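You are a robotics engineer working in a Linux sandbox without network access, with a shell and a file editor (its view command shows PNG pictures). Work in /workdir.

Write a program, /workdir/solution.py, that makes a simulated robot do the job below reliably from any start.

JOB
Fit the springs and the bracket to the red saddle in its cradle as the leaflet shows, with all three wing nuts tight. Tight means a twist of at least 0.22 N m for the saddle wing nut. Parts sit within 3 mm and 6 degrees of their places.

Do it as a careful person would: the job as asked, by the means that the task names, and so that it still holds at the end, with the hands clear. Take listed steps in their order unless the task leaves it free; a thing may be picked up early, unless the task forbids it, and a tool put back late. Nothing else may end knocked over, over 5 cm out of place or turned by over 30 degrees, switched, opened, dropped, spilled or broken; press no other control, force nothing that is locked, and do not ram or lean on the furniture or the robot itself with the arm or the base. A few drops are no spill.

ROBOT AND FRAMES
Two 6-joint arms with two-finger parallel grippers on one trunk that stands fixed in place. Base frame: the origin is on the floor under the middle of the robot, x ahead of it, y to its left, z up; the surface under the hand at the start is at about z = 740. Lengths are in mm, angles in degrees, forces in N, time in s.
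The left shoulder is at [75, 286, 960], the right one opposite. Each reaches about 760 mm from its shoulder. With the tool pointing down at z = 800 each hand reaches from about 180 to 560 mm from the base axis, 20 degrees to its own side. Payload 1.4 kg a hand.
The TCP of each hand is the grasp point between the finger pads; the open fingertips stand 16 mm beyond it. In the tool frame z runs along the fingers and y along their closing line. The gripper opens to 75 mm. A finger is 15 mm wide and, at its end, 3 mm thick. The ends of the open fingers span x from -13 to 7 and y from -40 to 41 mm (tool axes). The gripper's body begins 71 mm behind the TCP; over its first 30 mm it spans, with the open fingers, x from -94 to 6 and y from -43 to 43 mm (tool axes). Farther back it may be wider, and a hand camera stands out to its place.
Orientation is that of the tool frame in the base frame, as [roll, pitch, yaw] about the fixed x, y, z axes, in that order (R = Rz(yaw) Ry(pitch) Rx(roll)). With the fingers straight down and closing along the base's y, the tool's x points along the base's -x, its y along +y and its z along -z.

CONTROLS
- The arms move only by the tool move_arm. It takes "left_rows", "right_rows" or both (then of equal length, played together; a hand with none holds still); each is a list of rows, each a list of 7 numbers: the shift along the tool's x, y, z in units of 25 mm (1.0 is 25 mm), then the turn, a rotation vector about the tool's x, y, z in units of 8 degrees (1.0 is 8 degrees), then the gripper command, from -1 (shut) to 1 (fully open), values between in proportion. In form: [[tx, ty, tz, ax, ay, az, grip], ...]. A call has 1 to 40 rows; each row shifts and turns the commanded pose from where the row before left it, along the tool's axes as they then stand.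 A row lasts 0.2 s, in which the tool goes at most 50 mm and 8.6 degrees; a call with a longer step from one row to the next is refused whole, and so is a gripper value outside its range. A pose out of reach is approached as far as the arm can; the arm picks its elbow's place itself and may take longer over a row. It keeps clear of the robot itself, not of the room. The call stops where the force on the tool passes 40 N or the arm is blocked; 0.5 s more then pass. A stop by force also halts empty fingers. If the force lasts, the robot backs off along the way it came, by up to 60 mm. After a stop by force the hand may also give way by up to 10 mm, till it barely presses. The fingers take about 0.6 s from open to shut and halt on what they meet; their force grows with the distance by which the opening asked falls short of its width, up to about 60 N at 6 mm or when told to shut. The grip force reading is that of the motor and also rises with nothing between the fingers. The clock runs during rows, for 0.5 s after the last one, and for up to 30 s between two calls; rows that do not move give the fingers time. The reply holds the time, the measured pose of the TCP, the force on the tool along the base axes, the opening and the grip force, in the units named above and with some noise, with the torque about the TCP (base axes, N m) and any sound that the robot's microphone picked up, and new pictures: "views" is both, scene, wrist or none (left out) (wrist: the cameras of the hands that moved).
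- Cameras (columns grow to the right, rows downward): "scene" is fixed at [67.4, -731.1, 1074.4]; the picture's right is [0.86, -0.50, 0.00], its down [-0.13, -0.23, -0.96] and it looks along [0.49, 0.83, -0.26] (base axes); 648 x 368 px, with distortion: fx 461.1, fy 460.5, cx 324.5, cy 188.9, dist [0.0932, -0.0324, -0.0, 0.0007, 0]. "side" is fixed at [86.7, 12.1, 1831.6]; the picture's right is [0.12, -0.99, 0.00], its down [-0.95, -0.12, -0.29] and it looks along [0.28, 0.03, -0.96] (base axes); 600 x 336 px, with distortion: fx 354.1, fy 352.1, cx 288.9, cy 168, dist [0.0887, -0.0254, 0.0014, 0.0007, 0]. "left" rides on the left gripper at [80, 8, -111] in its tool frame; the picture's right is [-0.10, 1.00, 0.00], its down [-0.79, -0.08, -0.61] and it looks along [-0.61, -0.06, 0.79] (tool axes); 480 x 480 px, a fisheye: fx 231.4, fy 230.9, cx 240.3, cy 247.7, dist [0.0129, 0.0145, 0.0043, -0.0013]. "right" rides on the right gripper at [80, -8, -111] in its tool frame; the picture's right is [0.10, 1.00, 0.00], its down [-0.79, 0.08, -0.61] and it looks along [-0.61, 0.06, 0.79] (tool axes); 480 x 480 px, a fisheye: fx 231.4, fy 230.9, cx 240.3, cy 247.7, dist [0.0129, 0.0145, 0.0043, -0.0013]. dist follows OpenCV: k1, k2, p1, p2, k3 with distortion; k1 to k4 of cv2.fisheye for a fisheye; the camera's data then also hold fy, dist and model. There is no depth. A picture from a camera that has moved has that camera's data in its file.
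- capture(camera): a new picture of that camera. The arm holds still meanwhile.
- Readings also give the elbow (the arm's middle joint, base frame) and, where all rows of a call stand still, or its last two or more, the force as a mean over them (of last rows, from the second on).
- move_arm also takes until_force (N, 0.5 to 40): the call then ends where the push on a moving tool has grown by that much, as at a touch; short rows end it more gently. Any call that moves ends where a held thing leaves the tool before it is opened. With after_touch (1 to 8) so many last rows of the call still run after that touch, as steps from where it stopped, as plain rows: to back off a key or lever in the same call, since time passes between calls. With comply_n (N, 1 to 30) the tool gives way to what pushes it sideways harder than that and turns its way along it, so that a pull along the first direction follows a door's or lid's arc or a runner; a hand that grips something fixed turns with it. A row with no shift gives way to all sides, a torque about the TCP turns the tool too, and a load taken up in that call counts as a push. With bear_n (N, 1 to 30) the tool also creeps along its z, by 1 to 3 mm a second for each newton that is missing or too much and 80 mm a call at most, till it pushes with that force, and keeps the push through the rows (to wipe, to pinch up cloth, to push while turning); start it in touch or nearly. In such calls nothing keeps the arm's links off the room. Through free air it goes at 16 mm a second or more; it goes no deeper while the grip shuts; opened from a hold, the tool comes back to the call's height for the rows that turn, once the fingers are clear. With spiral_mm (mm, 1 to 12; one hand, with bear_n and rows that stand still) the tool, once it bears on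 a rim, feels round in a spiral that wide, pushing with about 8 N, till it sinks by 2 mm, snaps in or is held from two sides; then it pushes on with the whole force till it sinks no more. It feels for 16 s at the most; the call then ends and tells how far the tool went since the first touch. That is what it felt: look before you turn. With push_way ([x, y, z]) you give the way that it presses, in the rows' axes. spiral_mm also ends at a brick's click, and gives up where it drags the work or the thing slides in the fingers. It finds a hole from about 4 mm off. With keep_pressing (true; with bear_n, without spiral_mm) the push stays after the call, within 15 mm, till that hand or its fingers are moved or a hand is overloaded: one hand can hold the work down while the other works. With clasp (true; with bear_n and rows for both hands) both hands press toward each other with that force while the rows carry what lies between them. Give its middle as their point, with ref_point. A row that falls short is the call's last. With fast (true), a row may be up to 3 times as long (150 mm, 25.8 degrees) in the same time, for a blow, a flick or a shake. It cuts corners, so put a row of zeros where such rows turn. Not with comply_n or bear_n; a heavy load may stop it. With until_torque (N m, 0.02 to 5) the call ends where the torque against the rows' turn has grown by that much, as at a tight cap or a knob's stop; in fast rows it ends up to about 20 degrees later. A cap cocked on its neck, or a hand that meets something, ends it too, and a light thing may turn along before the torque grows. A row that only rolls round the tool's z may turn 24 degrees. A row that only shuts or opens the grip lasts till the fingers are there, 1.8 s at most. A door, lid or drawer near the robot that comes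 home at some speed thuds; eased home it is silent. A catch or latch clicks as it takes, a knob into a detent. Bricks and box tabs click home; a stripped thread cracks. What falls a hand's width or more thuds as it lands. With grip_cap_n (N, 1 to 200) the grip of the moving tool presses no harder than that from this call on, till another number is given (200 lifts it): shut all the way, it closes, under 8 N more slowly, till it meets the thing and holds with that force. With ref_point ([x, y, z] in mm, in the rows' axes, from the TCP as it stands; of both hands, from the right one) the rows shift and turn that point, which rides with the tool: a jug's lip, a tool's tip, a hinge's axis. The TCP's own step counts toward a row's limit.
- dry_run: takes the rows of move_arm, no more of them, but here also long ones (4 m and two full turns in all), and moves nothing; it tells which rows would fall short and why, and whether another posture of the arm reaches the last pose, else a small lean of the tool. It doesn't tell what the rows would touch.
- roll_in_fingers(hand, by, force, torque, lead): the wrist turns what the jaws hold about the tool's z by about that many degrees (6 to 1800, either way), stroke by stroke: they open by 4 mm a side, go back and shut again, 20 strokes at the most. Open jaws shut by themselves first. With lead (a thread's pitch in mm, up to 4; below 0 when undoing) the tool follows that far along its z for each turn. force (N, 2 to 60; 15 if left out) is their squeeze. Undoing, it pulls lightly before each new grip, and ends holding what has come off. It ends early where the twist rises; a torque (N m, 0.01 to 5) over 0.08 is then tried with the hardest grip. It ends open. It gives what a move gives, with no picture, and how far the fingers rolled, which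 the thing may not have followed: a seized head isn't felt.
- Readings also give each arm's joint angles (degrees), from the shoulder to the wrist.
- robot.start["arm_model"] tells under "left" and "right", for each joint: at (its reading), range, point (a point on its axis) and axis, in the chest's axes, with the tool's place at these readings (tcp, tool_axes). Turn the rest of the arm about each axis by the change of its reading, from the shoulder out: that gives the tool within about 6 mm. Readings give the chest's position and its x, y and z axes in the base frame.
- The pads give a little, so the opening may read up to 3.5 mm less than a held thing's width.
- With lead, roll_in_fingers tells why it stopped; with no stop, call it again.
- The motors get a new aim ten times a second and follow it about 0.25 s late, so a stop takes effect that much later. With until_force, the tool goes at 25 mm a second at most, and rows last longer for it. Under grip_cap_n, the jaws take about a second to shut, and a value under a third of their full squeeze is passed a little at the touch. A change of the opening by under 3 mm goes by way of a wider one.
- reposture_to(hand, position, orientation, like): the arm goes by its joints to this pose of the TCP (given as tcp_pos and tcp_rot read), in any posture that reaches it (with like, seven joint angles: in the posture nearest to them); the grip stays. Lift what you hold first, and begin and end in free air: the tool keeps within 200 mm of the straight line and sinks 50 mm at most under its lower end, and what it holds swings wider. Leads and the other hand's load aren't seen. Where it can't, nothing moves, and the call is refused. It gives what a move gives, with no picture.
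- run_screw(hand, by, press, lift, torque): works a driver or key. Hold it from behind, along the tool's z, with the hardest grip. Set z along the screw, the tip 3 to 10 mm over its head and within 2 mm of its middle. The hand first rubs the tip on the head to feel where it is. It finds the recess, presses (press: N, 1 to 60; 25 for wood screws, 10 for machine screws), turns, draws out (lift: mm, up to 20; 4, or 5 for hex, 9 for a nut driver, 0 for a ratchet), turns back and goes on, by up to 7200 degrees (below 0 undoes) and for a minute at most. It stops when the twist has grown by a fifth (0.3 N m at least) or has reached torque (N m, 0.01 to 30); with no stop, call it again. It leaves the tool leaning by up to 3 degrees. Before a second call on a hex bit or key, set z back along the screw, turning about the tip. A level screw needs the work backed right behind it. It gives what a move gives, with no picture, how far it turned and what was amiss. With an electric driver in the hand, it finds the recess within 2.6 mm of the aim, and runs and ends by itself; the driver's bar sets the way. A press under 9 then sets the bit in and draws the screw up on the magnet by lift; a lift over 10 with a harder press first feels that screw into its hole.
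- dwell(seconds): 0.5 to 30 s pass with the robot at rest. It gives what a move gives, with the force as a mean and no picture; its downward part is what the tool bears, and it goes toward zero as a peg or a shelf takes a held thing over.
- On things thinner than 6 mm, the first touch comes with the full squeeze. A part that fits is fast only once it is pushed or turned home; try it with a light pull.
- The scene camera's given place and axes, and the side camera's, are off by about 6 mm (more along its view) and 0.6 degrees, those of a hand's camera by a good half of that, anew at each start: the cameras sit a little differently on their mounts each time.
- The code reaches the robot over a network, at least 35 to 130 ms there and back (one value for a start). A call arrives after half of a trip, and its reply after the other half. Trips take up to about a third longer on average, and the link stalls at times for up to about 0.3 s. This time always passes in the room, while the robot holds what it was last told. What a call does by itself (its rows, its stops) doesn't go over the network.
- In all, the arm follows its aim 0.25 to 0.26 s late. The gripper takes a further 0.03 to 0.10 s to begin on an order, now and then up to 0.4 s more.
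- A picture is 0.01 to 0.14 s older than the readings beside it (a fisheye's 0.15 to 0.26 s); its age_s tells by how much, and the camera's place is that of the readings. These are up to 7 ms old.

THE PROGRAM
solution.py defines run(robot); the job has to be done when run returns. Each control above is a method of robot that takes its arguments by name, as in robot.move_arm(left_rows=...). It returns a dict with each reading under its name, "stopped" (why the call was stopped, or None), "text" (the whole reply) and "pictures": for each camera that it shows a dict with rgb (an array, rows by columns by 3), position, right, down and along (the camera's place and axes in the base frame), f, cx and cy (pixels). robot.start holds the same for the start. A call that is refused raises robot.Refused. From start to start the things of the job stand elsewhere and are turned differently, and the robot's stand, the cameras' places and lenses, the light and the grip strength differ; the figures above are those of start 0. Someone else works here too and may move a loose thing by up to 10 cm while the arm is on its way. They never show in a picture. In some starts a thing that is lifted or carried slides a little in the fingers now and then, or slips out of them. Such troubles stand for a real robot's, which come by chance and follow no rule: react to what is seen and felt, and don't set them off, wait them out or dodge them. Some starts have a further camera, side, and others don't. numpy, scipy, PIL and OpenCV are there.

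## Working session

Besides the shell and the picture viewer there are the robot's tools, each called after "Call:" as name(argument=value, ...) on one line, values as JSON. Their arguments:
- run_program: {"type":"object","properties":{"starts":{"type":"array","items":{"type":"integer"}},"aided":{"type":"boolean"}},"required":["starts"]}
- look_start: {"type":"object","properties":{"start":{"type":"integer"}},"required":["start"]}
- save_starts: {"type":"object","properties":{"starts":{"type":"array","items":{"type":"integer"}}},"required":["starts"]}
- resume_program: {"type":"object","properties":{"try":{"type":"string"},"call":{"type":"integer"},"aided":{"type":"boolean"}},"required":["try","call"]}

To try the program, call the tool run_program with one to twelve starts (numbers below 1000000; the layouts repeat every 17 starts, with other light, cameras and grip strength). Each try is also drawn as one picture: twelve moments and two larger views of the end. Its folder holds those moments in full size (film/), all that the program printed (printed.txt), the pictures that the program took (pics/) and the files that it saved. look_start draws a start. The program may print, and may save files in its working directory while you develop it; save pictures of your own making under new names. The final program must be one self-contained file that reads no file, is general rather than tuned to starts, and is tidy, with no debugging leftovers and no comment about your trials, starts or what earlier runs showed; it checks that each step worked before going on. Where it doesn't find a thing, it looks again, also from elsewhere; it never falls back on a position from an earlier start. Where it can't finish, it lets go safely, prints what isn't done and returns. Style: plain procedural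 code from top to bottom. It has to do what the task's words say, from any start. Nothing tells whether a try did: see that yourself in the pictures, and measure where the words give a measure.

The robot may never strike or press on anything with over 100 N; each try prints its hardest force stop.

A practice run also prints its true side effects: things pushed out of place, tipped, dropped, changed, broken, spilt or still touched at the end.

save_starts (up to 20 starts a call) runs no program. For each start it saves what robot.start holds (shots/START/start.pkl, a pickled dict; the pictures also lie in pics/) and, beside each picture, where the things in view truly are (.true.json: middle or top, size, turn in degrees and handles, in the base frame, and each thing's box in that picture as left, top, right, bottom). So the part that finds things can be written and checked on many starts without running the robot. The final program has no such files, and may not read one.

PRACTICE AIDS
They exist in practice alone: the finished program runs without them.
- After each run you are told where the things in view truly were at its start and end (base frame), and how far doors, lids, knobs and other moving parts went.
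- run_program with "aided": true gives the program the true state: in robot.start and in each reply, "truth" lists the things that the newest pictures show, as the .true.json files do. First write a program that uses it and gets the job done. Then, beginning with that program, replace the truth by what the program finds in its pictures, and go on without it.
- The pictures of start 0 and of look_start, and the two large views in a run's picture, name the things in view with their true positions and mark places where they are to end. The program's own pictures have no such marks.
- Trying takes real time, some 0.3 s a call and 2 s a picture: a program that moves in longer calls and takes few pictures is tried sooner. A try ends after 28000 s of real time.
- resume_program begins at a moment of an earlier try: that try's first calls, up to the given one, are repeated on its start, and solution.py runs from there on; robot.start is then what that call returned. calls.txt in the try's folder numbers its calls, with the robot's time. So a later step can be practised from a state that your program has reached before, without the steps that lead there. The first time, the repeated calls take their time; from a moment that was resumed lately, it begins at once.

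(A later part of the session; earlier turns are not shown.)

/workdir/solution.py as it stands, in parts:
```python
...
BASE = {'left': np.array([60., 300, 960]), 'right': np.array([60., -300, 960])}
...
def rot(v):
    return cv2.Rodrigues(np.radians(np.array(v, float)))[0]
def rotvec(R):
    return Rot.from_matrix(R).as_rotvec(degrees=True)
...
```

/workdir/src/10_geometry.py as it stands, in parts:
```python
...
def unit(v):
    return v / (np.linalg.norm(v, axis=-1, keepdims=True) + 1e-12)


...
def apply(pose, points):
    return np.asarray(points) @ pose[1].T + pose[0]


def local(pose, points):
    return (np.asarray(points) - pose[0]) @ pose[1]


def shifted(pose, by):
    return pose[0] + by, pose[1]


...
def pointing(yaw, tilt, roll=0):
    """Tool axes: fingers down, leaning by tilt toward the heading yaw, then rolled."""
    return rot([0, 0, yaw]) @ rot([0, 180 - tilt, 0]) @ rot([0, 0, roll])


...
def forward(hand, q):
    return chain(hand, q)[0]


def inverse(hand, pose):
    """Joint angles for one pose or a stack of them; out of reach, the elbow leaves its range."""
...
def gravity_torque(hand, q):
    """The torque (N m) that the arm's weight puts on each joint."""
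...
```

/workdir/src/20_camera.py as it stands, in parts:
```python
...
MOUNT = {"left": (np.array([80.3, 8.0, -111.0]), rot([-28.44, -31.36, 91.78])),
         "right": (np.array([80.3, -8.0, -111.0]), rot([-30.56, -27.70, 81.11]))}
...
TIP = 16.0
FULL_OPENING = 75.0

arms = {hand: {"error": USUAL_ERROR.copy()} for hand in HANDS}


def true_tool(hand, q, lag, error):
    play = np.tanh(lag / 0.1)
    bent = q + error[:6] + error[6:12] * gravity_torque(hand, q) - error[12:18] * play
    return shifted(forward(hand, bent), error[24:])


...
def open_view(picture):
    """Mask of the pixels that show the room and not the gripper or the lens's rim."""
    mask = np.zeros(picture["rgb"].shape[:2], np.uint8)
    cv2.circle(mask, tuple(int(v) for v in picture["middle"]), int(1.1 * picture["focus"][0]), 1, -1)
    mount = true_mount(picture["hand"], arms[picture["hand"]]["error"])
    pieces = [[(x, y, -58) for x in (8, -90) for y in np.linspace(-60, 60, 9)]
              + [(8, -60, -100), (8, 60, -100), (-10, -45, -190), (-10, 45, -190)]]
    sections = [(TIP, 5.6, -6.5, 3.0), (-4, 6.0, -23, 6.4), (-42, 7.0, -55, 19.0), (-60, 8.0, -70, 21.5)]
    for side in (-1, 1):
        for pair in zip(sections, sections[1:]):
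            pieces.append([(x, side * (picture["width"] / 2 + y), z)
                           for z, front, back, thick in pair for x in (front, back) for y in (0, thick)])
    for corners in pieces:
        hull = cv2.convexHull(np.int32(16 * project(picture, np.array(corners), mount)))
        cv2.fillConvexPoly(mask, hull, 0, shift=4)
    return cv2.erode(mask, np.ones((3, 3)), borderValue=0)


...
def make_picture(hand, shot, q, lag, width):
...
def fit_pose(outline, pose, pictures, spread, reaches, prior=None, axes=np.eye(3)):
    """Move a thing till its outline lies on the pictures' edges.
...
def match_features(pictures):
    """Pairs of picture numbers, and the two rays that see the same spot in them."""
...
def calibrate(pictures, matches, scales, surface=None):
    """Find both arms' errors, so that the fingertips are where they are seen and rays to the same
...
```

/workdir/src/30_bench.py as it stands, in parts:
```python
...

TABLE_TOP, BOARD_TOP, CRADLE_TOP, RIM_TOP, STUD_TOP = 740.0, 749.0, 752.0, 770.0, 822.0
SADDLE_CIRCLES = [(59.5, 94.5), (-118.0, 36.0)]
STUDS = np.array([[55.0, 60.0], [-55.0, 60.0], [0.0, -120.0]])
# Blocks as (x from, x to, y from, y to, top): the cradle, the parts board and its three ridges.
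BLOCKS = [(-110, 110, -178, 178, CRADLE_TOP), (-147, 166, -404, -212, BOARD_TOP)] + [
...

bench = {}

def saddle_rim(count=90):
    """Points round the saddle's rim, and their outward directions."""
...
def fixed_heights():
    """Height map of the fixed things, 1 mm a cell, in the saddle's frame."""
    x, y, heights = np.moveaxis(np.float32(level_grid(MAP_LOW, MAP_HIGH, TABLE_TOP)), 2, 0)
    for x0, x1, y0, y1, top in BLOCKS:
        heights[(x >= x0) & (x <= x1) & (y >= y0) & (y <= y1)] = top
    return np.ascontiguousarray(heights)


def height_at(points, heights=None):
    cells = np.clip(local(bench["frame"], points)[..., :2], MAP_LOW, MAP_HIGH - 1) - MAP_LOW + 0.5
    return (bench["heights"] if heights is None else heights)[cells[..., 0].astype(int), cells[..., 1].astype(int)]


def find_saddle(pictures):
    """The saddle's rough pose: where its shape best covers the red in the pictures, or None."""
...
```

View /workdir/tmp/a.png

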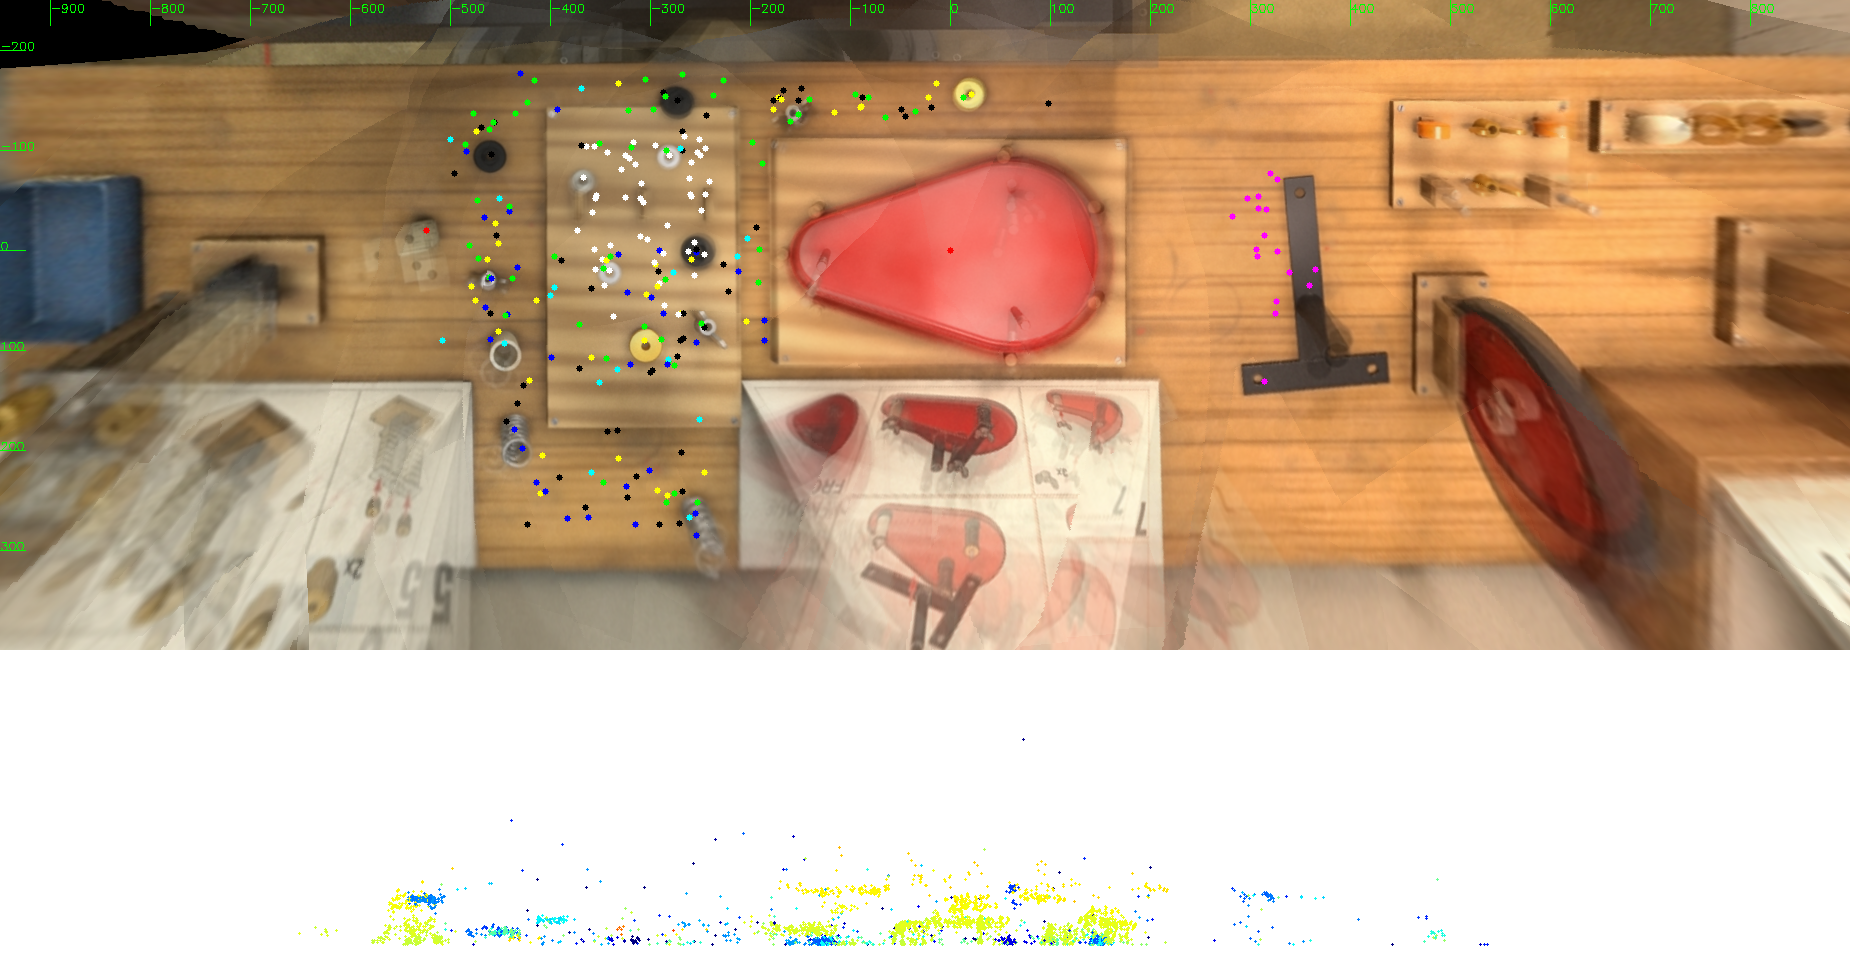

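```bash
cd /workdir && python - <<'E'
s=open('src/30_bench.py').read()
a=s.index('TABLE_TOP, BOARD');b=s.index('bench = {}')
s=s[:a]+'''TABLE_TOP, BOARD_TOP, CRADLE_TOP, PAN_TOP, RIM_TOP, STUD_TOP = 740.0, 749.0, 752.0, 757.0, 769.0, 822.0
TABLE_FRONT, TABLE_BACK = -189.0, 318.0
SADDLE_CIRCLES = [(59.5, 94.5), (-118.0, 36.0)]
STUDS = np.array([[55.0, 60.0], [-55.0, 60.0], [0.0, -125.0]])
# Blocks as (x from, x to, y from, y to, top): the cradle, the parts board and its three ridges.
BLOCKS = [(-111, 111, -178, 178, CRADLE_TOP), (-147, 170, -404, -212, BOARD_TOP)] + [
    (-64, -32, y - 4, y + 4, 757.0) for y in (-372, -308, -244)]
# Room left to the neighbouring jobs, and the leaflets, which lean back from LEAFLET_FOOT.
NEIGHBOURS = [(-15, 130, -770, -620, 900), (-80, 100, -900, -790, 800), (-152, -38, 438, 750, 805),
              (0, 170, 458, 545, 950), (-35, 450, 600, 750, 1020)]
LEAFLETS, LEAFLET_FOOT = [(-212, 212), (-900, -474)], 125.0
MAP_LOW, MAP_HIGH = np.array([-350.0, -900.0]), np.array([450.0, 750.0])

'''+s[b:]
s=s.replace('''    for x0, x1, y0, y1, top in BLOCKS:
        heights[(x >= x0) & (x <= x1) & (y >= y0) & (y <= y1)] = top
    return np.ascontiguousarray(heights)
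''','''    heights = np.ascontiguousarray(heights)
    heights[(x < TABLE_FRONT) | (x > TABLE_BACK)] = 0
    for x0, x1, y0, y1, top in BLOCKS + NEIGHBOURS:
        heights[(x >= x0) & (x <= x1) & (y >= y0) & (y <= y1)] = top
    for y0, y1 in LEAFLETS:
        sheet = (x >= LEAFLET_FOOT) & (y >= y0) & (y <= y1)
        heights[sheet] = np.minimum(TABLE_TOP + 20 + 1.7 * (x[sheet] - LEAFLET_FOOT), 1020)
    rim = np.int32(saddle_rim()[0][:, :2] - MAP_LOW + 0.5)[:, ::-1]
    cv2.fillConvexPoly(heights, rim, PAN_TOP)
    cv2.polylines(heights, [rim], True, RIM_TOP, 4)
    for x, y in np.int32(np.array(PEGS) - MAP_LOW):
        cv2.circle(heights, (y, x), 7, RIM_TOP + 1, -1)
    return heights
''').replace("# Blocks as","PEGS = [(0, -162)] + [(side * x, y) for x, y in ((45, -130), (103, 59), (43, 152)) for side in (-1, 1)]\n# Blocks as")
open('src/30_bench.py','w').write(s)
E
cat > src/50_motion.py <<'E'
# ---------------------------------------------------------------- moving an arm
# "aim" is the commanded posture. Friction holds each joint till its aim is STICKING degrees away.

STICKING = np.array([0.4, 0.7, 0.55, 0.45, 0.38, 0.4])
PARKED = {"left": np.array([35.0, -10, 95, 75, 0, 0]), "right": np.array([-35.0, -10, 95, 75, 0, 0])}


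def take_readings(reply):
    for hand in HANDS:
        axes = Rotation.from_euler("xyz", reply[hand + "_tcp_rot"], degrees=True).as_matrix()
        arms[hand].update(q=inverse(hand, (np.array(reply[hand + "_tcp_pos"]), axes)),
                          width=reply[hand + "_gripper_width"], force=np.array(reply[hand + "_wrist_force"]),
                          torque=np.array(reply[hand + "_wrist_torque"]))


def joints(hand):
    arm = arms[hand]
    return arm["q"] - arm["error"][12:18] * np.tanh((arm["aim"] - arm["q"]) / 0.1)


def tool_pose(hand, q=None):
    return true_tool(hand, joints(hand) if q is None else q, 0, arms[hand]["error"])


def posture(hand, pose):
    """The joint angles that truly put the tool at this pose."""
    error = arms[hand]["error"]
    q = inverse(hand, shifted(pose, -error[24:])) - error[:6]
    return q - error[6:12] * gravity_torque(hand, q - error[6:12] * gravity_torque(hand, q))


def joint_room(hand, poses):
    """How many degrees the joints are from their limits, for a pose or a stack of them."""
    error = arms[hand]["error"]
    q = inverse(hand, shifted(poses, -error[24:])) - error[:6]
    return np.minimum(q - JOINT_LOW, JOINT_HIGH - q).min(-1)


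def play(robot, hand, path, opening=None, **options):
    """Command the postures of the path, one row each, with more rows where a step is too long."""
    arm = arms[hand]
    arm["opening"] = arm["opening"] if opening is None else opening
    grip = float(np.clip(2 * arm["opening"] / FULL_OPENING - 1, -1, 1))
    rows, aims, pose, todo = [], [arm["aim"]], forward(hand, arm["aim"]), list(path)
    while todo:
        following = forward(hand, todo[0])
        shift, turn = local(pose, following[0]), rotvec(pose[1].T @ following[1])
        pieces = int(max(np.linalg.norm(shift) / 49, np.linalg.norm(turn) / 8.5)) + 1
        if pieces > 1:
            todo[:1] = np.linspace(aims[-1], todo[0], pieces + 1)[1:]
            continue
        rows.append([float(v) for v in (*shift / 25, *turn / 8, grip)])
        aims.append(todo.pop(0))
        pose = following
    for first in range(0, len(rows), 40):
        reply = robot.move_arm(**{hand + "_rows": rows[first:first + 40]}, **options)
        take_readings(reply)
        arm["aim"] = arm["q"] if reply["stopped"] else aims[min(first + 40, len(rows))]
        if reply["stopped"]:
            return False
    return True


def set_fingers(robot, hand, opening, **options):
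    play(robot, hand, [arms[hand]["aim"]] * 2, opening, **options)
    return arms[hand]["width"]


def take_picture(robot, hand):
    arm = arms[hand]
    shot = robot.capture(camera=hand)["pictures"][hand]
    return make_picture(hand, shot, arm["q"], arm["aim"] - arm["q"], arm["width"])


def tool_points(width):
    """Points on the ends of the fingers, and points on the rest of the hand and its camera."""
    heights, front, back, thick = np.array(FINGER_SECTIONS[::-1]).T

    def fingers(levels, spacing):
        return [(x, side * (width / 2 + y), z) for z in levels for side in (-1, 1)
                for rear in [np.interp(z, heights, back)] for y in (0, np.interp(z, heights, thick))
                for x in np.linspace(rear, np.interp(z, heights, front), int((6 - rear) / spacing) + 2)]

    body = [(x, y, z) for x in np.linspace(-94, 8, 6) for y in np.linspace(-50, 50, 6) for z in (-68, -100)]
    camera = [(80 + 19 * np.sin(a), y, -111 + 19 * np.cos(a)) for a in np.arange(-1.2, 3, 0.6) for y in (-18, 0, 18)]
    bar = [(x, y, -125) for x in (20, 40, 60) for y in (-15, 15)]
    return np.array(fingers((TIP, 12, 7, 1, -6, -14), 5)), np.array(fingers((-28, -44, -60), 18) + body + camera + bar)


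def clearance(poses, width, load=None):
    """For a stack of tool poses: the least height of the fingers' ends and the load over the things
    on the bench, and that of the rest of the hand."""
    ends, rest = tool_points(width)
    gaps = []
    for points, heights in ((ends if load is None else np.vstack([ends, load]), "near"), (rest, "wide")):
        places = poses[0][:, None] + points @ np.swapaxes(poses[1], 1, 2)
        gaps.append((places[..., 2] - height_at(places, bench[heights])).min(1))
    return gaps


def stack(poses):
    return np.array([pose[0] for pose in poses]), np.array([pose[1] for pose in poses])


def raised(hand, q, by):
    """The posture with the hand lifted by so much, drawn in as far as that takes."""
    pose = forward(hand, q)
    inward = unit((BASE[hand] - pose[0]) * [1, 1, 0])
    for back in np.arange(0, 2 * by, 5.0):
        lifted = inverse(hand, shifted(pose, by * UP + back * inward))
        if lifted[2] > JOINT_LOW[2]:
            return np.clip(lifted, JOINT_LOW, JOINT_HIGH)
    return q


def route(hand, goal, width, load=None):
    """The lowest path to the posture that stays well clear of the things on the bench."""
    start = arms[hand]["aim"]
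    ends, rest = tool_points(width)
    points = np.vstack([ends[::3], rest] + ([] if load is None else [load]))
    best = None
    for first, second in sorted(np.ndindex(5, 5), key=sum):
        corners = [start, raised(hand, start, 9 * first ** 2), raised(hand, goal, 9 * second ** 2), goal]
        path = np.vstack([np.linspace(a, b, int(np.abs(b - a).max() / 1.5) + 2) for a, b in zip(corners, corners[1:])])
        places = np.array([apply(tool_pose(hand, q), points) for q in path])
        gaps = (places[..., 2] - height_at(places, bench["wide"])).min(1)
        spare = gaps.min() - min(18, gaps[0] - 1, gaps[-1] - 1)
        if best is None or spare > best[0]:
            best = spare, corners[1:]
        if spare >= 0:
            break
    return best[1]


def travel(robot, hand, goal, opening=None, load=None):
    """Go to a posture through free air, after the other arm has made room."""
    other = HANDS[hand == "left"]
    if np.abs(arms[other]["aim"] - PARKED[other]).max() > 3:
        play(robot, other, route(other, PARKED[other], arms[other]["width"]))
    path = route(hand, goal, max(arms[hand]["width"], opening or 0), load)
    return play(robot, hand, path + [goal], opening)


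E
cat > src/40_parts.py <<'E'
def map_obstacles():
    heights = bench["heights"].copy()
    for x, y in np.int32(STUDS - MAP_LOW):
        cv2.circle(heights, (y, x), 5, STUD_TOP, -1)
    for t in bench.get("truth", []):
        if t["name"] != "red saddle":
            x, y = np.int32(local(bench["frame"], t["centre"])[:2] - MAP_LOW)
            m = np.zeros_like(heights); cv2.circle(m, (y, x), int(max(t["size"][:2]) / 2), t["foot_top_z"][1], -1)
            heights = np.maximum(heights, m)
    bench["near"] = cv2.dilate(heights, np.ones((3, 3)))
    bench["wide"] = cv2.dilate(heights, np.ones((21, 21)))


E
python - <<'E'
s=open('/workdir/src/20_camera.py').read()
s=s.replace("    sections = [(TIP, 5.6, -6.5, 3.0), (-4, 6.0, -23, 6.4), (-42, 7.0, -55, 19.0), (-60, 8.0, -70, 21.5)]\n","").replace("zip(sections, sections[1:])","zip(FINGER_SECTIONS, FINGER_SECTIONS[1:])")
s=s.replace("FULL_OPENING = 75.0\n","FULL_OPENING = 75.0\n# Cuts through a finger, as (z, x of its front, x of its back, thickness).\nFINGER_SECTIONS = [(TIP, 5.6, -6.5, 3.0), (-4, 6.0, -23, 6.4), (-42, 7.0, -55, 19.0), (-60, 8.0, -70, 21.5)]\n")
open('/workdir/src/20_camera.py','w').write(s)
E
cat > dev/rec.py <<'E'
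# dev recorder: wraps the robot, logs every call to log.pkl (append mode) and log.txt
import pickle, time, traceback, types
np.set_printoptions(suppress=True, precision=2, linewidth=250)
REC = {'n': 0, 'clock': 0, 'truth': [], 't0': time.time(), 'pics': 0}
def log(*a):
    with open('log.txt', 'a') as f: print('[%d %.0f]' % (REC['n'], REC['clock']), *[('%.2f' % x if isinstance(x, (float, np.floating)) else x) for x in a], file=f)
def dump(**e):
    with open('log.pkl', 'ab') as f: pickle.dump(dict(e, n=REC['n']), f)
def note_truth(T):
    for t in T or []:
        REC['truth'] = [k for k in REC['truth'] if not (k['name'] == t['name'] and np.abs(np.array(k['centre']) - t['centre']).max() < 8)] + [t]
_take_picture, _play = take_picture, play
def take_picture(robot, hand):
    p = _take_picture(robot, hand); REC['pics'] += 1; p['n'] = REC['n']
    dump(kind='pic', hand=hand, shot=REC['shot'], q=p['q'], lag=p['lag'], width=p['width'], truth=REC['now'], error=arms[hand]['error'].copy())
    return p
def play(robot, hand, path, opening=None, **o):
    r = _play(robot, hand, path, opening, **o)
    dump(kind='move', hand=hand, **{k: arms[hand][k] for k in ('q', 'aim', 'width', 'force', 'torque')})
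    return r
def recorded(robot):
    def wrap(name):
        def f(**k):
            r = getattr(robot, name)(**k); REC['n'] += 1; REC['last'] = r
            REC['clock'] = r.get('clock', REC['clock'])
            if name == 'capture':
                REC['shot'] = r['pictures'][k['camera']]; REC['now'] = r.get('truth'); note_truth(r.get('truth'))
            elif r.get('stopped'): log('STOPPED', r['stopped'])
            if name != 'capture':
                for l in r['text'].split('\n'):
                    if 'sound' in l or 'thud' in l or 'click' in l or 'crack' in l or 'short' in l: log('TEXT', l)
            return r
        return f
    note_truth(robot.start.get('truth'))
    return types.SimpleNamespace(start=robot.start, Refused=robot.Refused, **{n: wrap(n) for n in ('move_arm', 'capture', 'dwell', 'roll_in_fingers')})
def run(robot):
    try: main(recorded(robot))
    except Exception: log(traceback.format_exc()); print(traceback.format_exc()[-600:])
    log('END real %.0f s, pics %d' % (time.time() - REC['t0'], REC['pics']))
E
cat > dev/e1.py <<'E'
def survey0(robot):
    take_readings(robot.start)
    for h in HANDS: arms[h].update(aim=arms[h]['q'],opening=75.)
    P=[make_picture(h,robot.start['pictures'][h],arms[h]['q'],0*arms[h]['q'],75) for h in HANDS]
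    for h in HANDS:
        sg=1 if h=='left' else -1
        for q in ([-20*sg,10,75,65,0,0],):
            play(robot,h,[np.array(q,float)]*3);P.append(take_picture(robot,h))
    bench['heights']=fixed_heights();bench['frame']=find_saddle(P);log('rough',bench['frame']);map_obstacles()
    P=P[2:]
    for h,views in VIEWS.items():
        for x,y,height,lean,side,roll in views:
            q=view_posture(h,apply(bench['frame'],[x,y,TABLE_TOP]),height,lean,side,roll)
            if q is None: log('no view',h,x,y);continue
            travel(robot,h,q);P.append(take_picture(robot,h))
    t=time.time();M=match_features(P);calibrate(P,M,(10,5,2,1));S=find_saddle(P);S,sup=fit_pose(saddle_outline,S,P,[20,20,5,.001,.001,5],[8,4,2]);bench['frame']=S
    ok=calibrate(P,M,(3,1.5,.7,.4,.4),height_at)
    S,sup=fit_pose(saddle_outline,S,P,[20,20,5,.001,.001,5],[8,4,2,1.5]);bench['frame']=(S[0]*[1,1,0],np.eye(3))
    log('cal',ok,time.time()-t,len(M[0]),S[0],rotvec(S[1]),sup)
    for h in HANDS: log(arms[h]['error'])
    dump(kind='cal',error={h:arms[h]['error'] for h in HANDS},frame=bench['frame'])
    bench['truth']=REC['truth'];map_obstacles()
    return P
VIEWS={'right':[(-90,-450,190,0,0,0),(40,-470,200,10,15,-50),(200,-400,190,20,0,0),(220,-290,190,20,-10,35),(60,-300,170,10,0,0),(0,-330,190,0,20,70),(-110,-300,170,0,-15,-60),(-120,-160,180,10,0,0),(30,-190,190,20,-10,-30),(0,-60,220,25,10,30)],
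       'left':[(0,330,230,0,0,0),(20,300,230,15,-15,-60),(0,80,200,0,15,60),(40,60,190,20,0,0),(-120,40,190,0,-10,-40),(0,-60,200,5,-20,-75),(-120,-130,180,0,0,0),(10,-150,190,20,10,40),(-70,-280,190,15,0,0),(50,-280,200,25,-10,-25)]}
def view_posture(hand,target,distance,tilt,side=0,roll=0):
    heading=np.degrees(np.arctan2(*(target-BASE[hand])[1::-1]))
    sight=rot([0,-15,0])@UP
    C=[(abs(dt)/10+dd/30+(1-k)*3,rot([0,0,heading])@rot([side*k,0,0])@pointing(0,tilt+dt,roll*k),distance+dd) for dt in range(-10,51,5) for dd in range(0,200,15) for k in (1,.5,0)]
    cost=np.array([c[0] for c in C]);poses=stack([(target-R@(MOUNT[hand][0]+sight*d),R) for _,R,d in C])
    ok=(joint_room(hand,poses)>2)&(np.minimum(*clearance(poses,75))>bench.get('room',25))
    if not ok.any(): return None
    i=np.where(ok,cost,1e9).argmin()
    return posture(hand,(poses[0][i],poses[1][i]))
def main(robot):
    survey0(robot);bench['room']=8
    for xy in STUDS:
        for tilt,d in ((10,150),(40,130)):
            q=view_posture('left',apply(bench['frame'],[*xy,800]),d,tilt)
            if q is not None: travel(robot,'left',q);take_picture(robot,'left')
    T=list(REC['truth'])
    for name in ('saddle bracket','saddle wing nut','rubber pad','spring cup','coil spring','nose spacer','saddle washer'):
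        h='left' if 'bracket' in name else 'right'
        ts=sorted([t for t in T if t['name']==name],key=lambda t:abs(np.linalg.norm((t['centre']-BASE[h])[:2])-400)-3*t['tilt'])
        for t in ts[:2 if 'nut' in name else 1]:
            for tilt,roll in ((-10,0),(42,0),(30,70)):
                q=view_posture(h,np.array(t['centre']),100,tilt,0,roll)
                if q is not None: travel(robot,h,q);take_picture(robot,h);log('closeup',name,t['centre'],t['tilt'])
    h='left';q=posture(h,(apply(bench['frame'],[0,0,870]),pointing(-15,15)));travel(robot,h,q);log('sweep')
    for a in list(np.arange(0,2.01,.2))+list(np.arange(1.8,-2.01,-.2))+list(np.arange(-1.9,.5,.1)):
        play(robot,h,[q+a*np.array([.7,1,-1,1,.7,.7])])
E
cat > dev/mk.sh <<'E'
#!/bin/bash
cd /workdir; cat src/*.py dev/rec.py "$@" > solution.py; python -m py_compile solution.py
E
chmod +x dev/mk.sh; dev/mk.sh dev/e1.py
cat >> dev/lib.py <<'E'
def load(d):
    L=[]
    with open(f'/workdir/runs/{d}/log.pkl','rb') as f:
        while True:
            try: L.append(pickle.load(f))
            except Exception: return L
def pics_of(L,lo=0,hi=10**9):
    c=[e for e in L if e['kind']=='cal'];P=[]
    if c: bench['frame']=c[0]['frame']
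    if 'heights' not in bench: bench['heights']=fixed_heights()
    for e in L:
        if e['kind']=='pic' and lo<=e['n']<=hi:
            arms[e['hand']]['error']=c[0]['error'][e['hand']] if c and e['n']<=c[0]['n'] else e['error']
            p=make_picture(e['hand'],e['shot'],e['q'],e['lag'],e['width']);p['truth']=e['truth'];p['n']=e['n'];P.append(p)
    return P
E
cat > tmp/b.py <<'E'
exec(open('dev/lib.py').read());exec(open('dev/e1.py').read())
bench['heights']=fixed_heights()
for s in range(17):
    st=pickle.load(open(f'shots/{s}/start.pkl','rb'));take_readings(st)
    P=[make_picture(h,st['pictures'][h],arms[h]['q'],0*arms[h]['q'],75) for h in HANDS]
    S=find_saddle(P);print(s,S and (S[0],rotvec(S[1])))
for c in ((515,39),(365,239)):
    bench['frame']=(np.array([*c,0.]),np.eye(3));map_obstacles()
    for h,views in VIEWS.items():
        arms[h]['aim']=PARKED[h]
        for x,y,height,lean,side,roll in views:
            t=time.time();q=view_posture(h,apply(bench['frame'],[x,y,TABLE_TOP]),height,lean,side,roll);r=route(h,q,75);arms[h]['aim']=q
            print(h,q,forward(h,q)[0],np.array([forward(h,k)[0][2] for k in r]),'%.2f'%(time.time()-t))
E
python tmp/b.py
```

```text
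0 (array([425., 190.,   0.]), array([0., 0., 0.]))
1 (array([505., 105.,   0.]), array([0., 0., 5.]))
2 (array([520., 105.,   0.]), array([  0.,   0., -15.]))
3 (array([465., 170.,   0.]), array([0., 0., 0.]))
4 (array([455., 215.,   0.]), array([0., 0., 0.]))
5 (array([470., 170.,   0.]), array([0., 0., 5.]))
6 (array([480., 175.,   0.]), array([ 0.,  0., -5.]))
7 (array([405., 250.,   0.]), array([0., 0., 0.]))
8 (array([455., 175.,   0.]), array([0., 0., 5.]))
9 (array([430., 130.,   0.]), array([ 0.,  0., 10.]))
10 (array([360., 235.,   0.]), array([0., 0., 5.]))
11 (array([455., 205.,   0.]), array([0., 0., 5.]))
12 (array([520.,  65.,   0.]), array([ 0.,  0., -5.]))
13 (array([500., 120.,   0.]), array([0., 0., 0.]))
14 (array([410., 235.,   0.]), array([0., 0., 5.]))
15 (array([450., 135.,   0.]), array([0., 0., 5.]))
16 (array([485., 150.,   0.]), array([ 0.,  0., -5.]))
right [-15.91  48.04  73.85  57.34  -0.     1.  ] [ 459.6  -413.11  817.2 ] [1060.26  817.2   817.2 ] 0.06
right [-15.56  57.78  51.13  59.96 -15.03 -48.08] [ 556.95 -426.42  833.88] [817.2  833.88 833.88] 0.06
right [-4.5  66.96 43.2  28.51  0.53  0.62] [ 697.21 -351.26  825.73] [833.88 861.73 825.73] 0.09
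right [ 4.47 73.32 31.21 33.7   7.9  28.78] [ 715.42 -250.66  826.42] [825.73 826.42 826.42] 0.06
right [ 5.18 68.12 37.26 58.56  0.22  0.82] [ 599.12 -251.1   808.22] [826.42 808.22 808.22] 0.06
right [-15.45  69.04  42.23  73.85 -19.38  52.41] [ 536.77 -340.44  805.43] [808.22 805.43 805.43] 0.06
right [ 25.18  40.76  95.18  48.35  14.37 -40.65] [ 411.11 -211.21  800.79] [805.43 836.79 800.79] 0.13
right [29.22 36.95 93.85 38.39  0.19  1.08] [ 413.52 -101.97  811.99] [800.79 811.99 811.99] 0.06
right [ 27.62  45.55  74.36  40.78  13.04 -23.31] [ 518.82 -121.37  842.35] [811.99 842.35 842.35] 0.06
right [ 22.44  40.08  78.63  36.52 -12.98  25.85] [495.95 -59.36 869.89] [842.35 878.89 869.89] 0.08
left [ 7.71 56.61 47.9  69.59 -0.08 -0.91] [529.37 363.05 858.46] [1060.26  858.46  858.46] 0.07
left [ 20.85  38.24  88.96  35.87  19.42 -49.23] [512.67 379.59 848.44] [858.46 929.44 848.44] 0.43
left [-36.27  65.57  43.71  68.67 -15.96  46.25] [499.46  72.19 818.81] [848.44 899.58 818.81] 0.19
left [-22.98  59.03  51.48  48.4   -0.3   -0.82] [559.35  88.55 826.19] [818.81 970.19 826.19] 0.18
left [-23.2   51.22  67.06  62.73   9.97 -29.63] [433.25  85.37 828.79] [826.19 828.79 828.79] 0.06
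left [-18.97  70.63  34.19  64.41  23.21 -63.41] [538.96  27.86 831.61] [909.79 840.61 831.61] 0.20
left [-50.27  64.65  42.12  57.18  -0.23  -0.83] [ 401.7  -111.19  816.7 ] [831.61 852.7  816.7 ] 0.10
left [-51.36  64.42  46.33  39.35 -13.68  36.28] [ 480.24 -122.1   826.71] [816.7  835.71 826.71] 0.07
left [-55.37  69.91  37.33  31.42  -0.52  -0.62] [ 427.63 -230.47  825.92] [826.71 825.92 825.92] 0.06
left [-41.12  75.26  32.94  20.5   10.99 -28.9 ] [ 541.23 -189.9   831.79] [825.92 831.79 831.79] 0.06
right [ 23.98  19.43 121.88  38.16  -0.     1.49] [ 302.57 -190.87  814.52] [1060.26  814.52  814.52] 0.06
right [ 10.24  22.06 112.71  34.46 -15.09 -48.43] [ 404.42 -226.1   830.4 ] [814.52 830.4  830.4 ] 0.07
right [16.28 55.64 57.95 45.34  0.31  0.84] [ 570.55 -151.13  825.91] [830.4  969.91 825.91] 0.20
right [26.06 63.3  44.5  45.8   9.42 31.37] [584.29 -48.76 827.61] [825.91 827.61 827.61] 0.06
right [34.18 50.68 71.27 47.14  0.17  0.95] [445.53 -37.93 804.29] [971.61 804.29 804.29] 0.23
right [ 14.57  47.55  84.31  54.52 -19.    48.99] [ 410.23 -120.57  803.5 ] [804.29 803.5  803.5 ] 0.07
right [ 71.49  34.47 106.58  43.81  14.19 -38.64] [224.43 -21.25 800.1 ] [803.5 836.1 800.1] 0.18
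right [64.98 45.58 78.5  45.04  0.17  0.98] [248.92 105.38 812.91] [800.1  812.91 812.91] 0.06
right [ 56.82  45.96  79.73  35.04  13.07 -23.21] [369.47  73.77 816.92] [812.91 825.92 816.92] 0.07
right [ 49.38  54.85  57.51  42.6  -12.59  26.74] [374.52 152.04 847.49] [825.92 847.49 847.49] 0.09
left [40.44 49.39 62.29 67.52  0.   -0.97] [387.48 578.11 856.18] [1060.26  856.18  856.18] 0.07
left [ 54.64  30.05 101.29  37.74  18.81 -45.34] [352.04 567.73 848.58] [856.18 848.58 848.58] 0.07
left [-17.48  31.81 106.95  46.18 -14.16  38.28] [377.45 270.4  814.9 ] [848.58 823.9  814.9 ] 0.10
left [ -1.54  18.61 121.06  19.57  -0.47  -1.29] [412.47 290.92 821.98] [814.9  821.98 821.98] 0.06
left [ 10.43  19.31 127.5   40.56   8.16 -22.11] [284.5  300.64 807.87] [821.98 816.87 807.87] 0.07
left [  2.52  33.86 106.54  42.69  20.53 -51.06] [393.83 224.27 812.79] [951.87 812.79 812.79] 0.21
left [-47.25  27.05 112.93  39.45   0.    -1.33] [264.25  77.54 805.38] [893.79 814.38 805.38] 0.24
left [-49.24  26.43 114.8   20.8  -14.55  28.52] [349.76  58.92 812.53] [814.38 812.53 812.53] 0.08
left [-56.51  36.39  92.35  35.38  -0.28  -1.04] [296.58 -57.48 822.78] [812.53 822.78 822.78] 0.06
left [-35.35  40.94  86.27  27.92  12.74 -21.39] [425.37 -23.31 830.7 ] [822.78 830.7  830.7 ] 0.06
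```

```bash
cd /workdir && python - <<'E'
s=open('dev/e1.py').read()
a=s.index("    P=[make_picture");b=s.index("    for h,views in VIEWS")
s=s[:a]+'''    P=[]
    play(robot,'right',[PARKED['right']])
    for h in HANDS:
        sg=np.array([1,1,1,1,1,1] if h=='left' else [-1,1,1,1,-1,-1])
        for q in HIGH:
            play(robot,h,[sg*np.array(q,float)]*3);P.append(take_picture(robot,h))
        if h=='left': play(robot,h,[PARKED[h]])
    M=match_features(P);ok=calibrate(P,M,(10,5,2,1))
    bench['heights']=fixed_heights();S=find_saddle(P);bench['frame'],sup=fit_pose(saddle_outline,S,P,[20,20,5,.001,.001,5],[8,4,2]);map_obstacles()
    log('rough',ok,len(M[0]),bench['frame'][0],rotvec(bench['frame'][1]),sup)
    bench['wide']=np.maximum(bench['wide'],808)
'''+s[b:]
s=s.replace("VIEWS={","HIGH=[[-50,20,85,60,0,0],[-55,27,80,62,-20,60],[-15,25,78,55,20,-60],[-10,10,95,60,0,0]]\nVIEWS={")
open('dev/e1.py','w').write(s)
E
dev/mk.sh dev/e1.py; python - <<'E'
exec(open('dev/lib.py').read());exec(open('dev/e1.py').read())
for q in HIGH: print(forward('left',np.array(q,float))[0])
E
```

```text
[305.65   7.24 959.12]
[371.98  16.04 963.53]
[465.63  95.36 992.95]
[392.59 241.36 971.04]
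```

Call:
run_program(starts=[17,18,24,27], aided=true)

```text
start 17: the program ran to its end; ended at 265 s after 177 calls; force stops 0; side effects: pedal block tipped; pedal block was pushed out of place; picture: runs/006_start17/film.png
truly, at the start (base frame, mm): rubber pad middle [303.0, 40.0, 746.0], turned 40.0 degrees; saddle washer middle [409.0, -56.0, 758.0], turned -77.0 degrees; rubber pad middle [646.0, -154.0, 753.0], turned -20.0 degrees; saddle washer middle [460.0, -151.0, 750.0], turned -75.0 degrees; rubber pad middle [346.0, -79.0, 755.0], turned 120.0 degrees; saddle washer middle [410.0, -165.0, 750.0], turned -98.0 degrees; coil spring middle [426.0, -252.0, 760.0], turned -111.0 degrees; spring cup middle [474.0, -70.0, 754.0], turned 108.0 degrees; coil spring middle [739.0, -126.0, 760.0], turned 38.0 degrees; spring cup middle [708.0, -221.0, 745.0], turned -104.0 degrees; nose spacer middle [502.0, -207.0, 771.0], turned 9.0 degrees; saddle bracket middle [487.0, 528.0, 777.0], turned -97.0 degrees; saddle wing nut middle [541.0, -117.0, 760.0], turned -103.0 degrees; saddle wing nut middle [358.0, -162.0, 760.0], turned 64.0 degrees; saddle wing nut middle [328.0, -288.0, 751.0], turned -126.0 degrees; pedal block middle [445.0, -335.0, 776.0], turned -80.0 degrees
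truly, at the end (base frame, mm): rubber pad middle [303.0, 40.0, 746.0], turned 40.0 degrees; saddle washer middle [409.0, -56.0, 758.0], turned -77.0 degrees; rubber pad middle [646.0, -154.0, 753.0], turned -20.0 degrees; saddle washer middle [460.0, -151.0, 750.0], turned -75.0 degrees; rubber pad middle [346.0, -79.0, 755.0], turned 120.0 degrees; saddle washer middle [410.0, -165.0, 750.0], turned -98.0 degrees; coil spring middle [426.0, -252.0, 760.0], turned -111.0 degrees; spring cup middle [474.0, -70.0, 754.0], turned 108.0 degrees; coil spring middle [739.0, -126.0, 760.0], turned 38.0 degrees; spring cup middle [708.0, -221.0, 745.0], turned -104.0 degrees; nose spacer middle [497.0, -246.0, 753.0], turned -3.0 degrees; saddle bracket middle [487.0, 528.0, 777.0], turned -97.0 degrees; saddle wing nut middle [541.0, -117.0, 760.0], turned -103.0 degrees; saddle wing nut middle [358.0, -162.0, 760.0], turned 64.0 degrees; saddle wing nut middle [328.0, -288.0, 751.0], turned -126.0 degrees; red saddle middle [465.0, 188.0, 789.0], turned -90.0 degrees

start 18: the program ran to its end; ended at 252 s after 177 calls; force stops 1, the hardest at 45 N; side effects: pedal block tipped; pedal block was pushed out of place; picture: runs/006_start18/film.png
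truly, at the start (base frame, mm): rubber pad middle [357.0, -148.0, 751.0], turned 176.0 degrees; saddle washer middle [420.0, -111.0, 750.0], turned -80.0 degrees; rubber pad middle [365.0, -13.0, 746.0], turned -18.0 degrees; saddle washer middle [524.0, -209.0, 750.0], turned -62.0 degrees; rubber pad middle [381.0, 94.0, 746.0], turned 12.0 degrees; saddle washer middle [570.0, -147.0, 750.0], turned -110.0 degrees; coil spring middle [751.0, -185.0, 760.0], turned 8.0 degrees; spring cup middle [565.0, -336.0, 745.0], turned 69.0 degrees; coil spring middle [517.0, -115.0, 769.0], turned -151.0 degrees; spring cup middle [508.0, -313.0, 745.0], turned -119.0 degrees; nose spacer middle [503.0, -64.0, 759.0], turned 175.0 degrees; saddle bracket middle [444.0, 466.0, 777.0], turned -95.0 degrees; saddle wing nut middle [360.0, -98.0, 755.0], turned -163.0 degrees; saddle wing nut middle [758.0, -137.0, 751.0], turned -175.0 degrees; saddle wing nut middle [521.0, -257.0, 760.0], turned -153.0 degrees; pedal block middle [495.0, -385.0, 776.0], turned -80.0 degrees
truly, at the end (base frame, mm): rubber pad middle [357.0, -148.0, 751.0], turned 176.0 degrees; saddle washer middle [420.0, -111.0, 750.0], turned -80.0 degrees; rubber pad middle [365.0, -13.0, 746.0], turned -18.0 degrees; saddle washer middle [524.0, -209.0, 750.0], turned -62.0 degrees; rubber pad middle [381.0, 94.0, 746.0], turned 12.0 degrees; saddle washer middle [570.0, -147.0, 750.0], turned -110.0 degrees; coil spring middle [751.0, -185.0, 760.0], turned 8.0 degrees; spring cup middle [568.0, -335.0, 745.0], turned 70.0 degrees; coil spring middle [439.0, -176.0, 763.0], turned 1.0 degrees; spring cup middle [504.0, -315.0, 745.0], turned -114.0 degrees; nose spacer middle [503.0, -64.0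, 759.0], turned 175.0 degrees; saddle bracket middle [444.0, 466.0, 777.0], turned -95.0 degrees; saddle wing nut middle [360.0, -98.0, 755.0], turned -163.0 degrees; saddle wing nut middle [758.0, -137.0, 751.0], turned -175.0 degrees; saddle wing nut middle [526.0, -262.0, 760.0], turned -88.0 degrees; knurled nut middle [540.0, -517.0, 874.0], turned -90.0 degrees

start 24: the program ran to its end; ended at 258 s after 177 calls; force stops 0; side effects: none; picture: runs/006_start24/film.png
truly, at the start (base frame, mm): rubber pad middle [642.0, -152.0, 746.0], turned 84.0 degrees; saddle washer middle [343.0, -22.0, 750.0], turned -83.0 degrees; rubber pad middle [429.0, 12.0, 755.0], turned -13.0 degrees; saddle washer middle [323.0, -82.0, 750.0], turned -90.0 degrees; rubber pad middle [550.0, -188.0, 746.0], turned -17.0 degrees; saddle washer middle [363.0, -116.0, 750.0], turned -82.0 degrees; coil spring middle [635.0, -62.0, 754.0], turned 90.0 degrees; spring cup middle [451.0, -55.0, 754.0], turned -6.0 degrees; coil spring middle [479.0, -204.0, 760.0], turned 165.0 degrees; spring cup middle [277.0, 123.0, 745.0], turned -57.0 degrees; nose spacer middle [682.0, -22.0, 762.0], turned 117.0 degrees; saddle bracket middle [400.0, 553.0, 777.0], turned 18.0 degrees; saddle wing nut middle [274.0, -58.0, 760.0], turned -105.0 degrees; saddle wing nut middle [526.0, -43.0, 760.0], turned -106.0 degrees; saddle wing nut middle [433.0, -108.0, 760.0], turned -27.0 degrees; pedal block middle [395.0, -285.0, 776.0], turned -80.0 degrees
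truly, at the end (base frame, mm): rubber pad middle [642.0, -152.0, 746.0], turned 84.0 degrees; saddle washer middle [343.0, -22.0, 750.0], turned -83.0 degrees; rubber pad middle [433.0, 13.0, 755.0], turned -13.0 degrees; saddle washer middle [323.0, -82.0, 750.0], turned -90.0 degrees; rubber pad middle [550.0, -188.0, 746.0], turned -17.0 degrees; saddle washer middle [363.0, -116.0, 750.0], turned -82.0 degrees; coil spring middle [635.0, -62.0, 754.0], turned 90.0 degrees; spring cup middle [451.0, -55.0, 754.0], turned -6.0 degrees; coil spring middle [479.0, -204.0, 760.0], turned 165.0 degrees; spring cup middle [277.0, 123.0, 745.0], turned -57.0 degrees; nose spacer middle [682.0, -22.0, 762.0], turned 117.0 degrees; saddle bracket middle [401.0, 551.0, 777.0], turned 18.0 degrees; saddle wing nut middle [274.0, -58.0, 760.0], turned -105.0 degrees; saddle wing nut middle [526.0, -43.0, 760.0], turned -106.0 degrees; saddle wing nut middle [433.0, -108.0, 760.0], turned -27.0 degrees; red saddle middle [416.0, 239.0, 789.0], turned -90.0 degrees

start 27: the program ran to its end; ended at 252 s after 177 calls; force stops 0; side effects: none; picture: runs/006_start27/film.png
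truly, at the start (base frame, mm): rubber pad middle [364.0, -16.0, 755.0], turned -17.0 degrees; saddle washer middle [270.0, -42.0, 750.0], turned -82.0 degrees; rubber pad middle [269.0, -220.0, 746.0], turned -2.0 degrees; saddle washer middle [385.0, -102.0, 750.0], turned -105.0 degrees; rubber pad middle [215.0, -34.0, 753.0], turned 170.0 degrees; saddle washer middle [292.0, -128.0, 754.0], turned -103.0 degrees; coil spring middle [543.0, -197.0, 760.0], turned 118.0 degrees; spring cup middle [209.0, 260.0, 745.0], turned 115.0 degrees; coil spring middle [628.0, -16.0, 760.0], turned -154.0 degrees; spring cup middle [455.0, -67.0, 754.0], turned 21.0 degrees; nose spacer middle [458.0, -207.0, 762.0], turned 45.0 degrees; saddle bracket middle [400.0, 598.0, 777.0], turned -175.0 degrees; saddle wing nut middle [229.0, 87.0, 751.0], turned -59.0 degrees; saddle wing nut middle [392.0, -222.0, 751.0], turned -103.0 degrees; saddle wing nut middle [438.0, -10.0, 760.0], turned -146.0 degrees; red saddle middle [365.0, 239.0, 789.0], turned -90.0 degrees
truly, at the end (base frame, mm): rubber pad middle [364.0, -16.0, 755.0], turned -17.0 degrees; saddle washer middle [270.0, -42.0, 750.0], turned -82.0 degrees; rubber pad middle [238.0, -306.0, 746.0], turned -14.0 degrees; saddle washer middle [385.0, -102.0, 750.0], turned -105.0 degrees; rubber pad middle [215.0, -34.0, 753.0], turned 170.0 degrees; saddle washer middle [292.0, -128.0, 754.0], turned -103.0 degrees; coil spring middle [543.0, -197.0, 760.0], turned 118.0 degrees; spring cup middle [209.0, 260.0, 745.0], turned 115.0 degrees; coil spring middle [628.0, -16.0, 760.0], turned -154.0 degrees; spring cup middle [455.0, -67.0, 754.0], turned 21.0 degrees; nose spacer middle [458.0, -207.0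, 762.0], turned 45.0 degrees; saddle bracket middle [400.0, 598.0, 777.0], turned -175.0 degrees; saddle wing nut middle [229.0, 87.0, 751.0], turned -59.0 degrees; saddle wing nut middle [392.0, -222.0, 751.0], turned -103.0 degrees; saddle wing nut middle [438.0, -10.0, 760.0], turned -146.0 degrees; red saddle middle [365.0, 238.0, 789.0], turned -90.0 degrees
```

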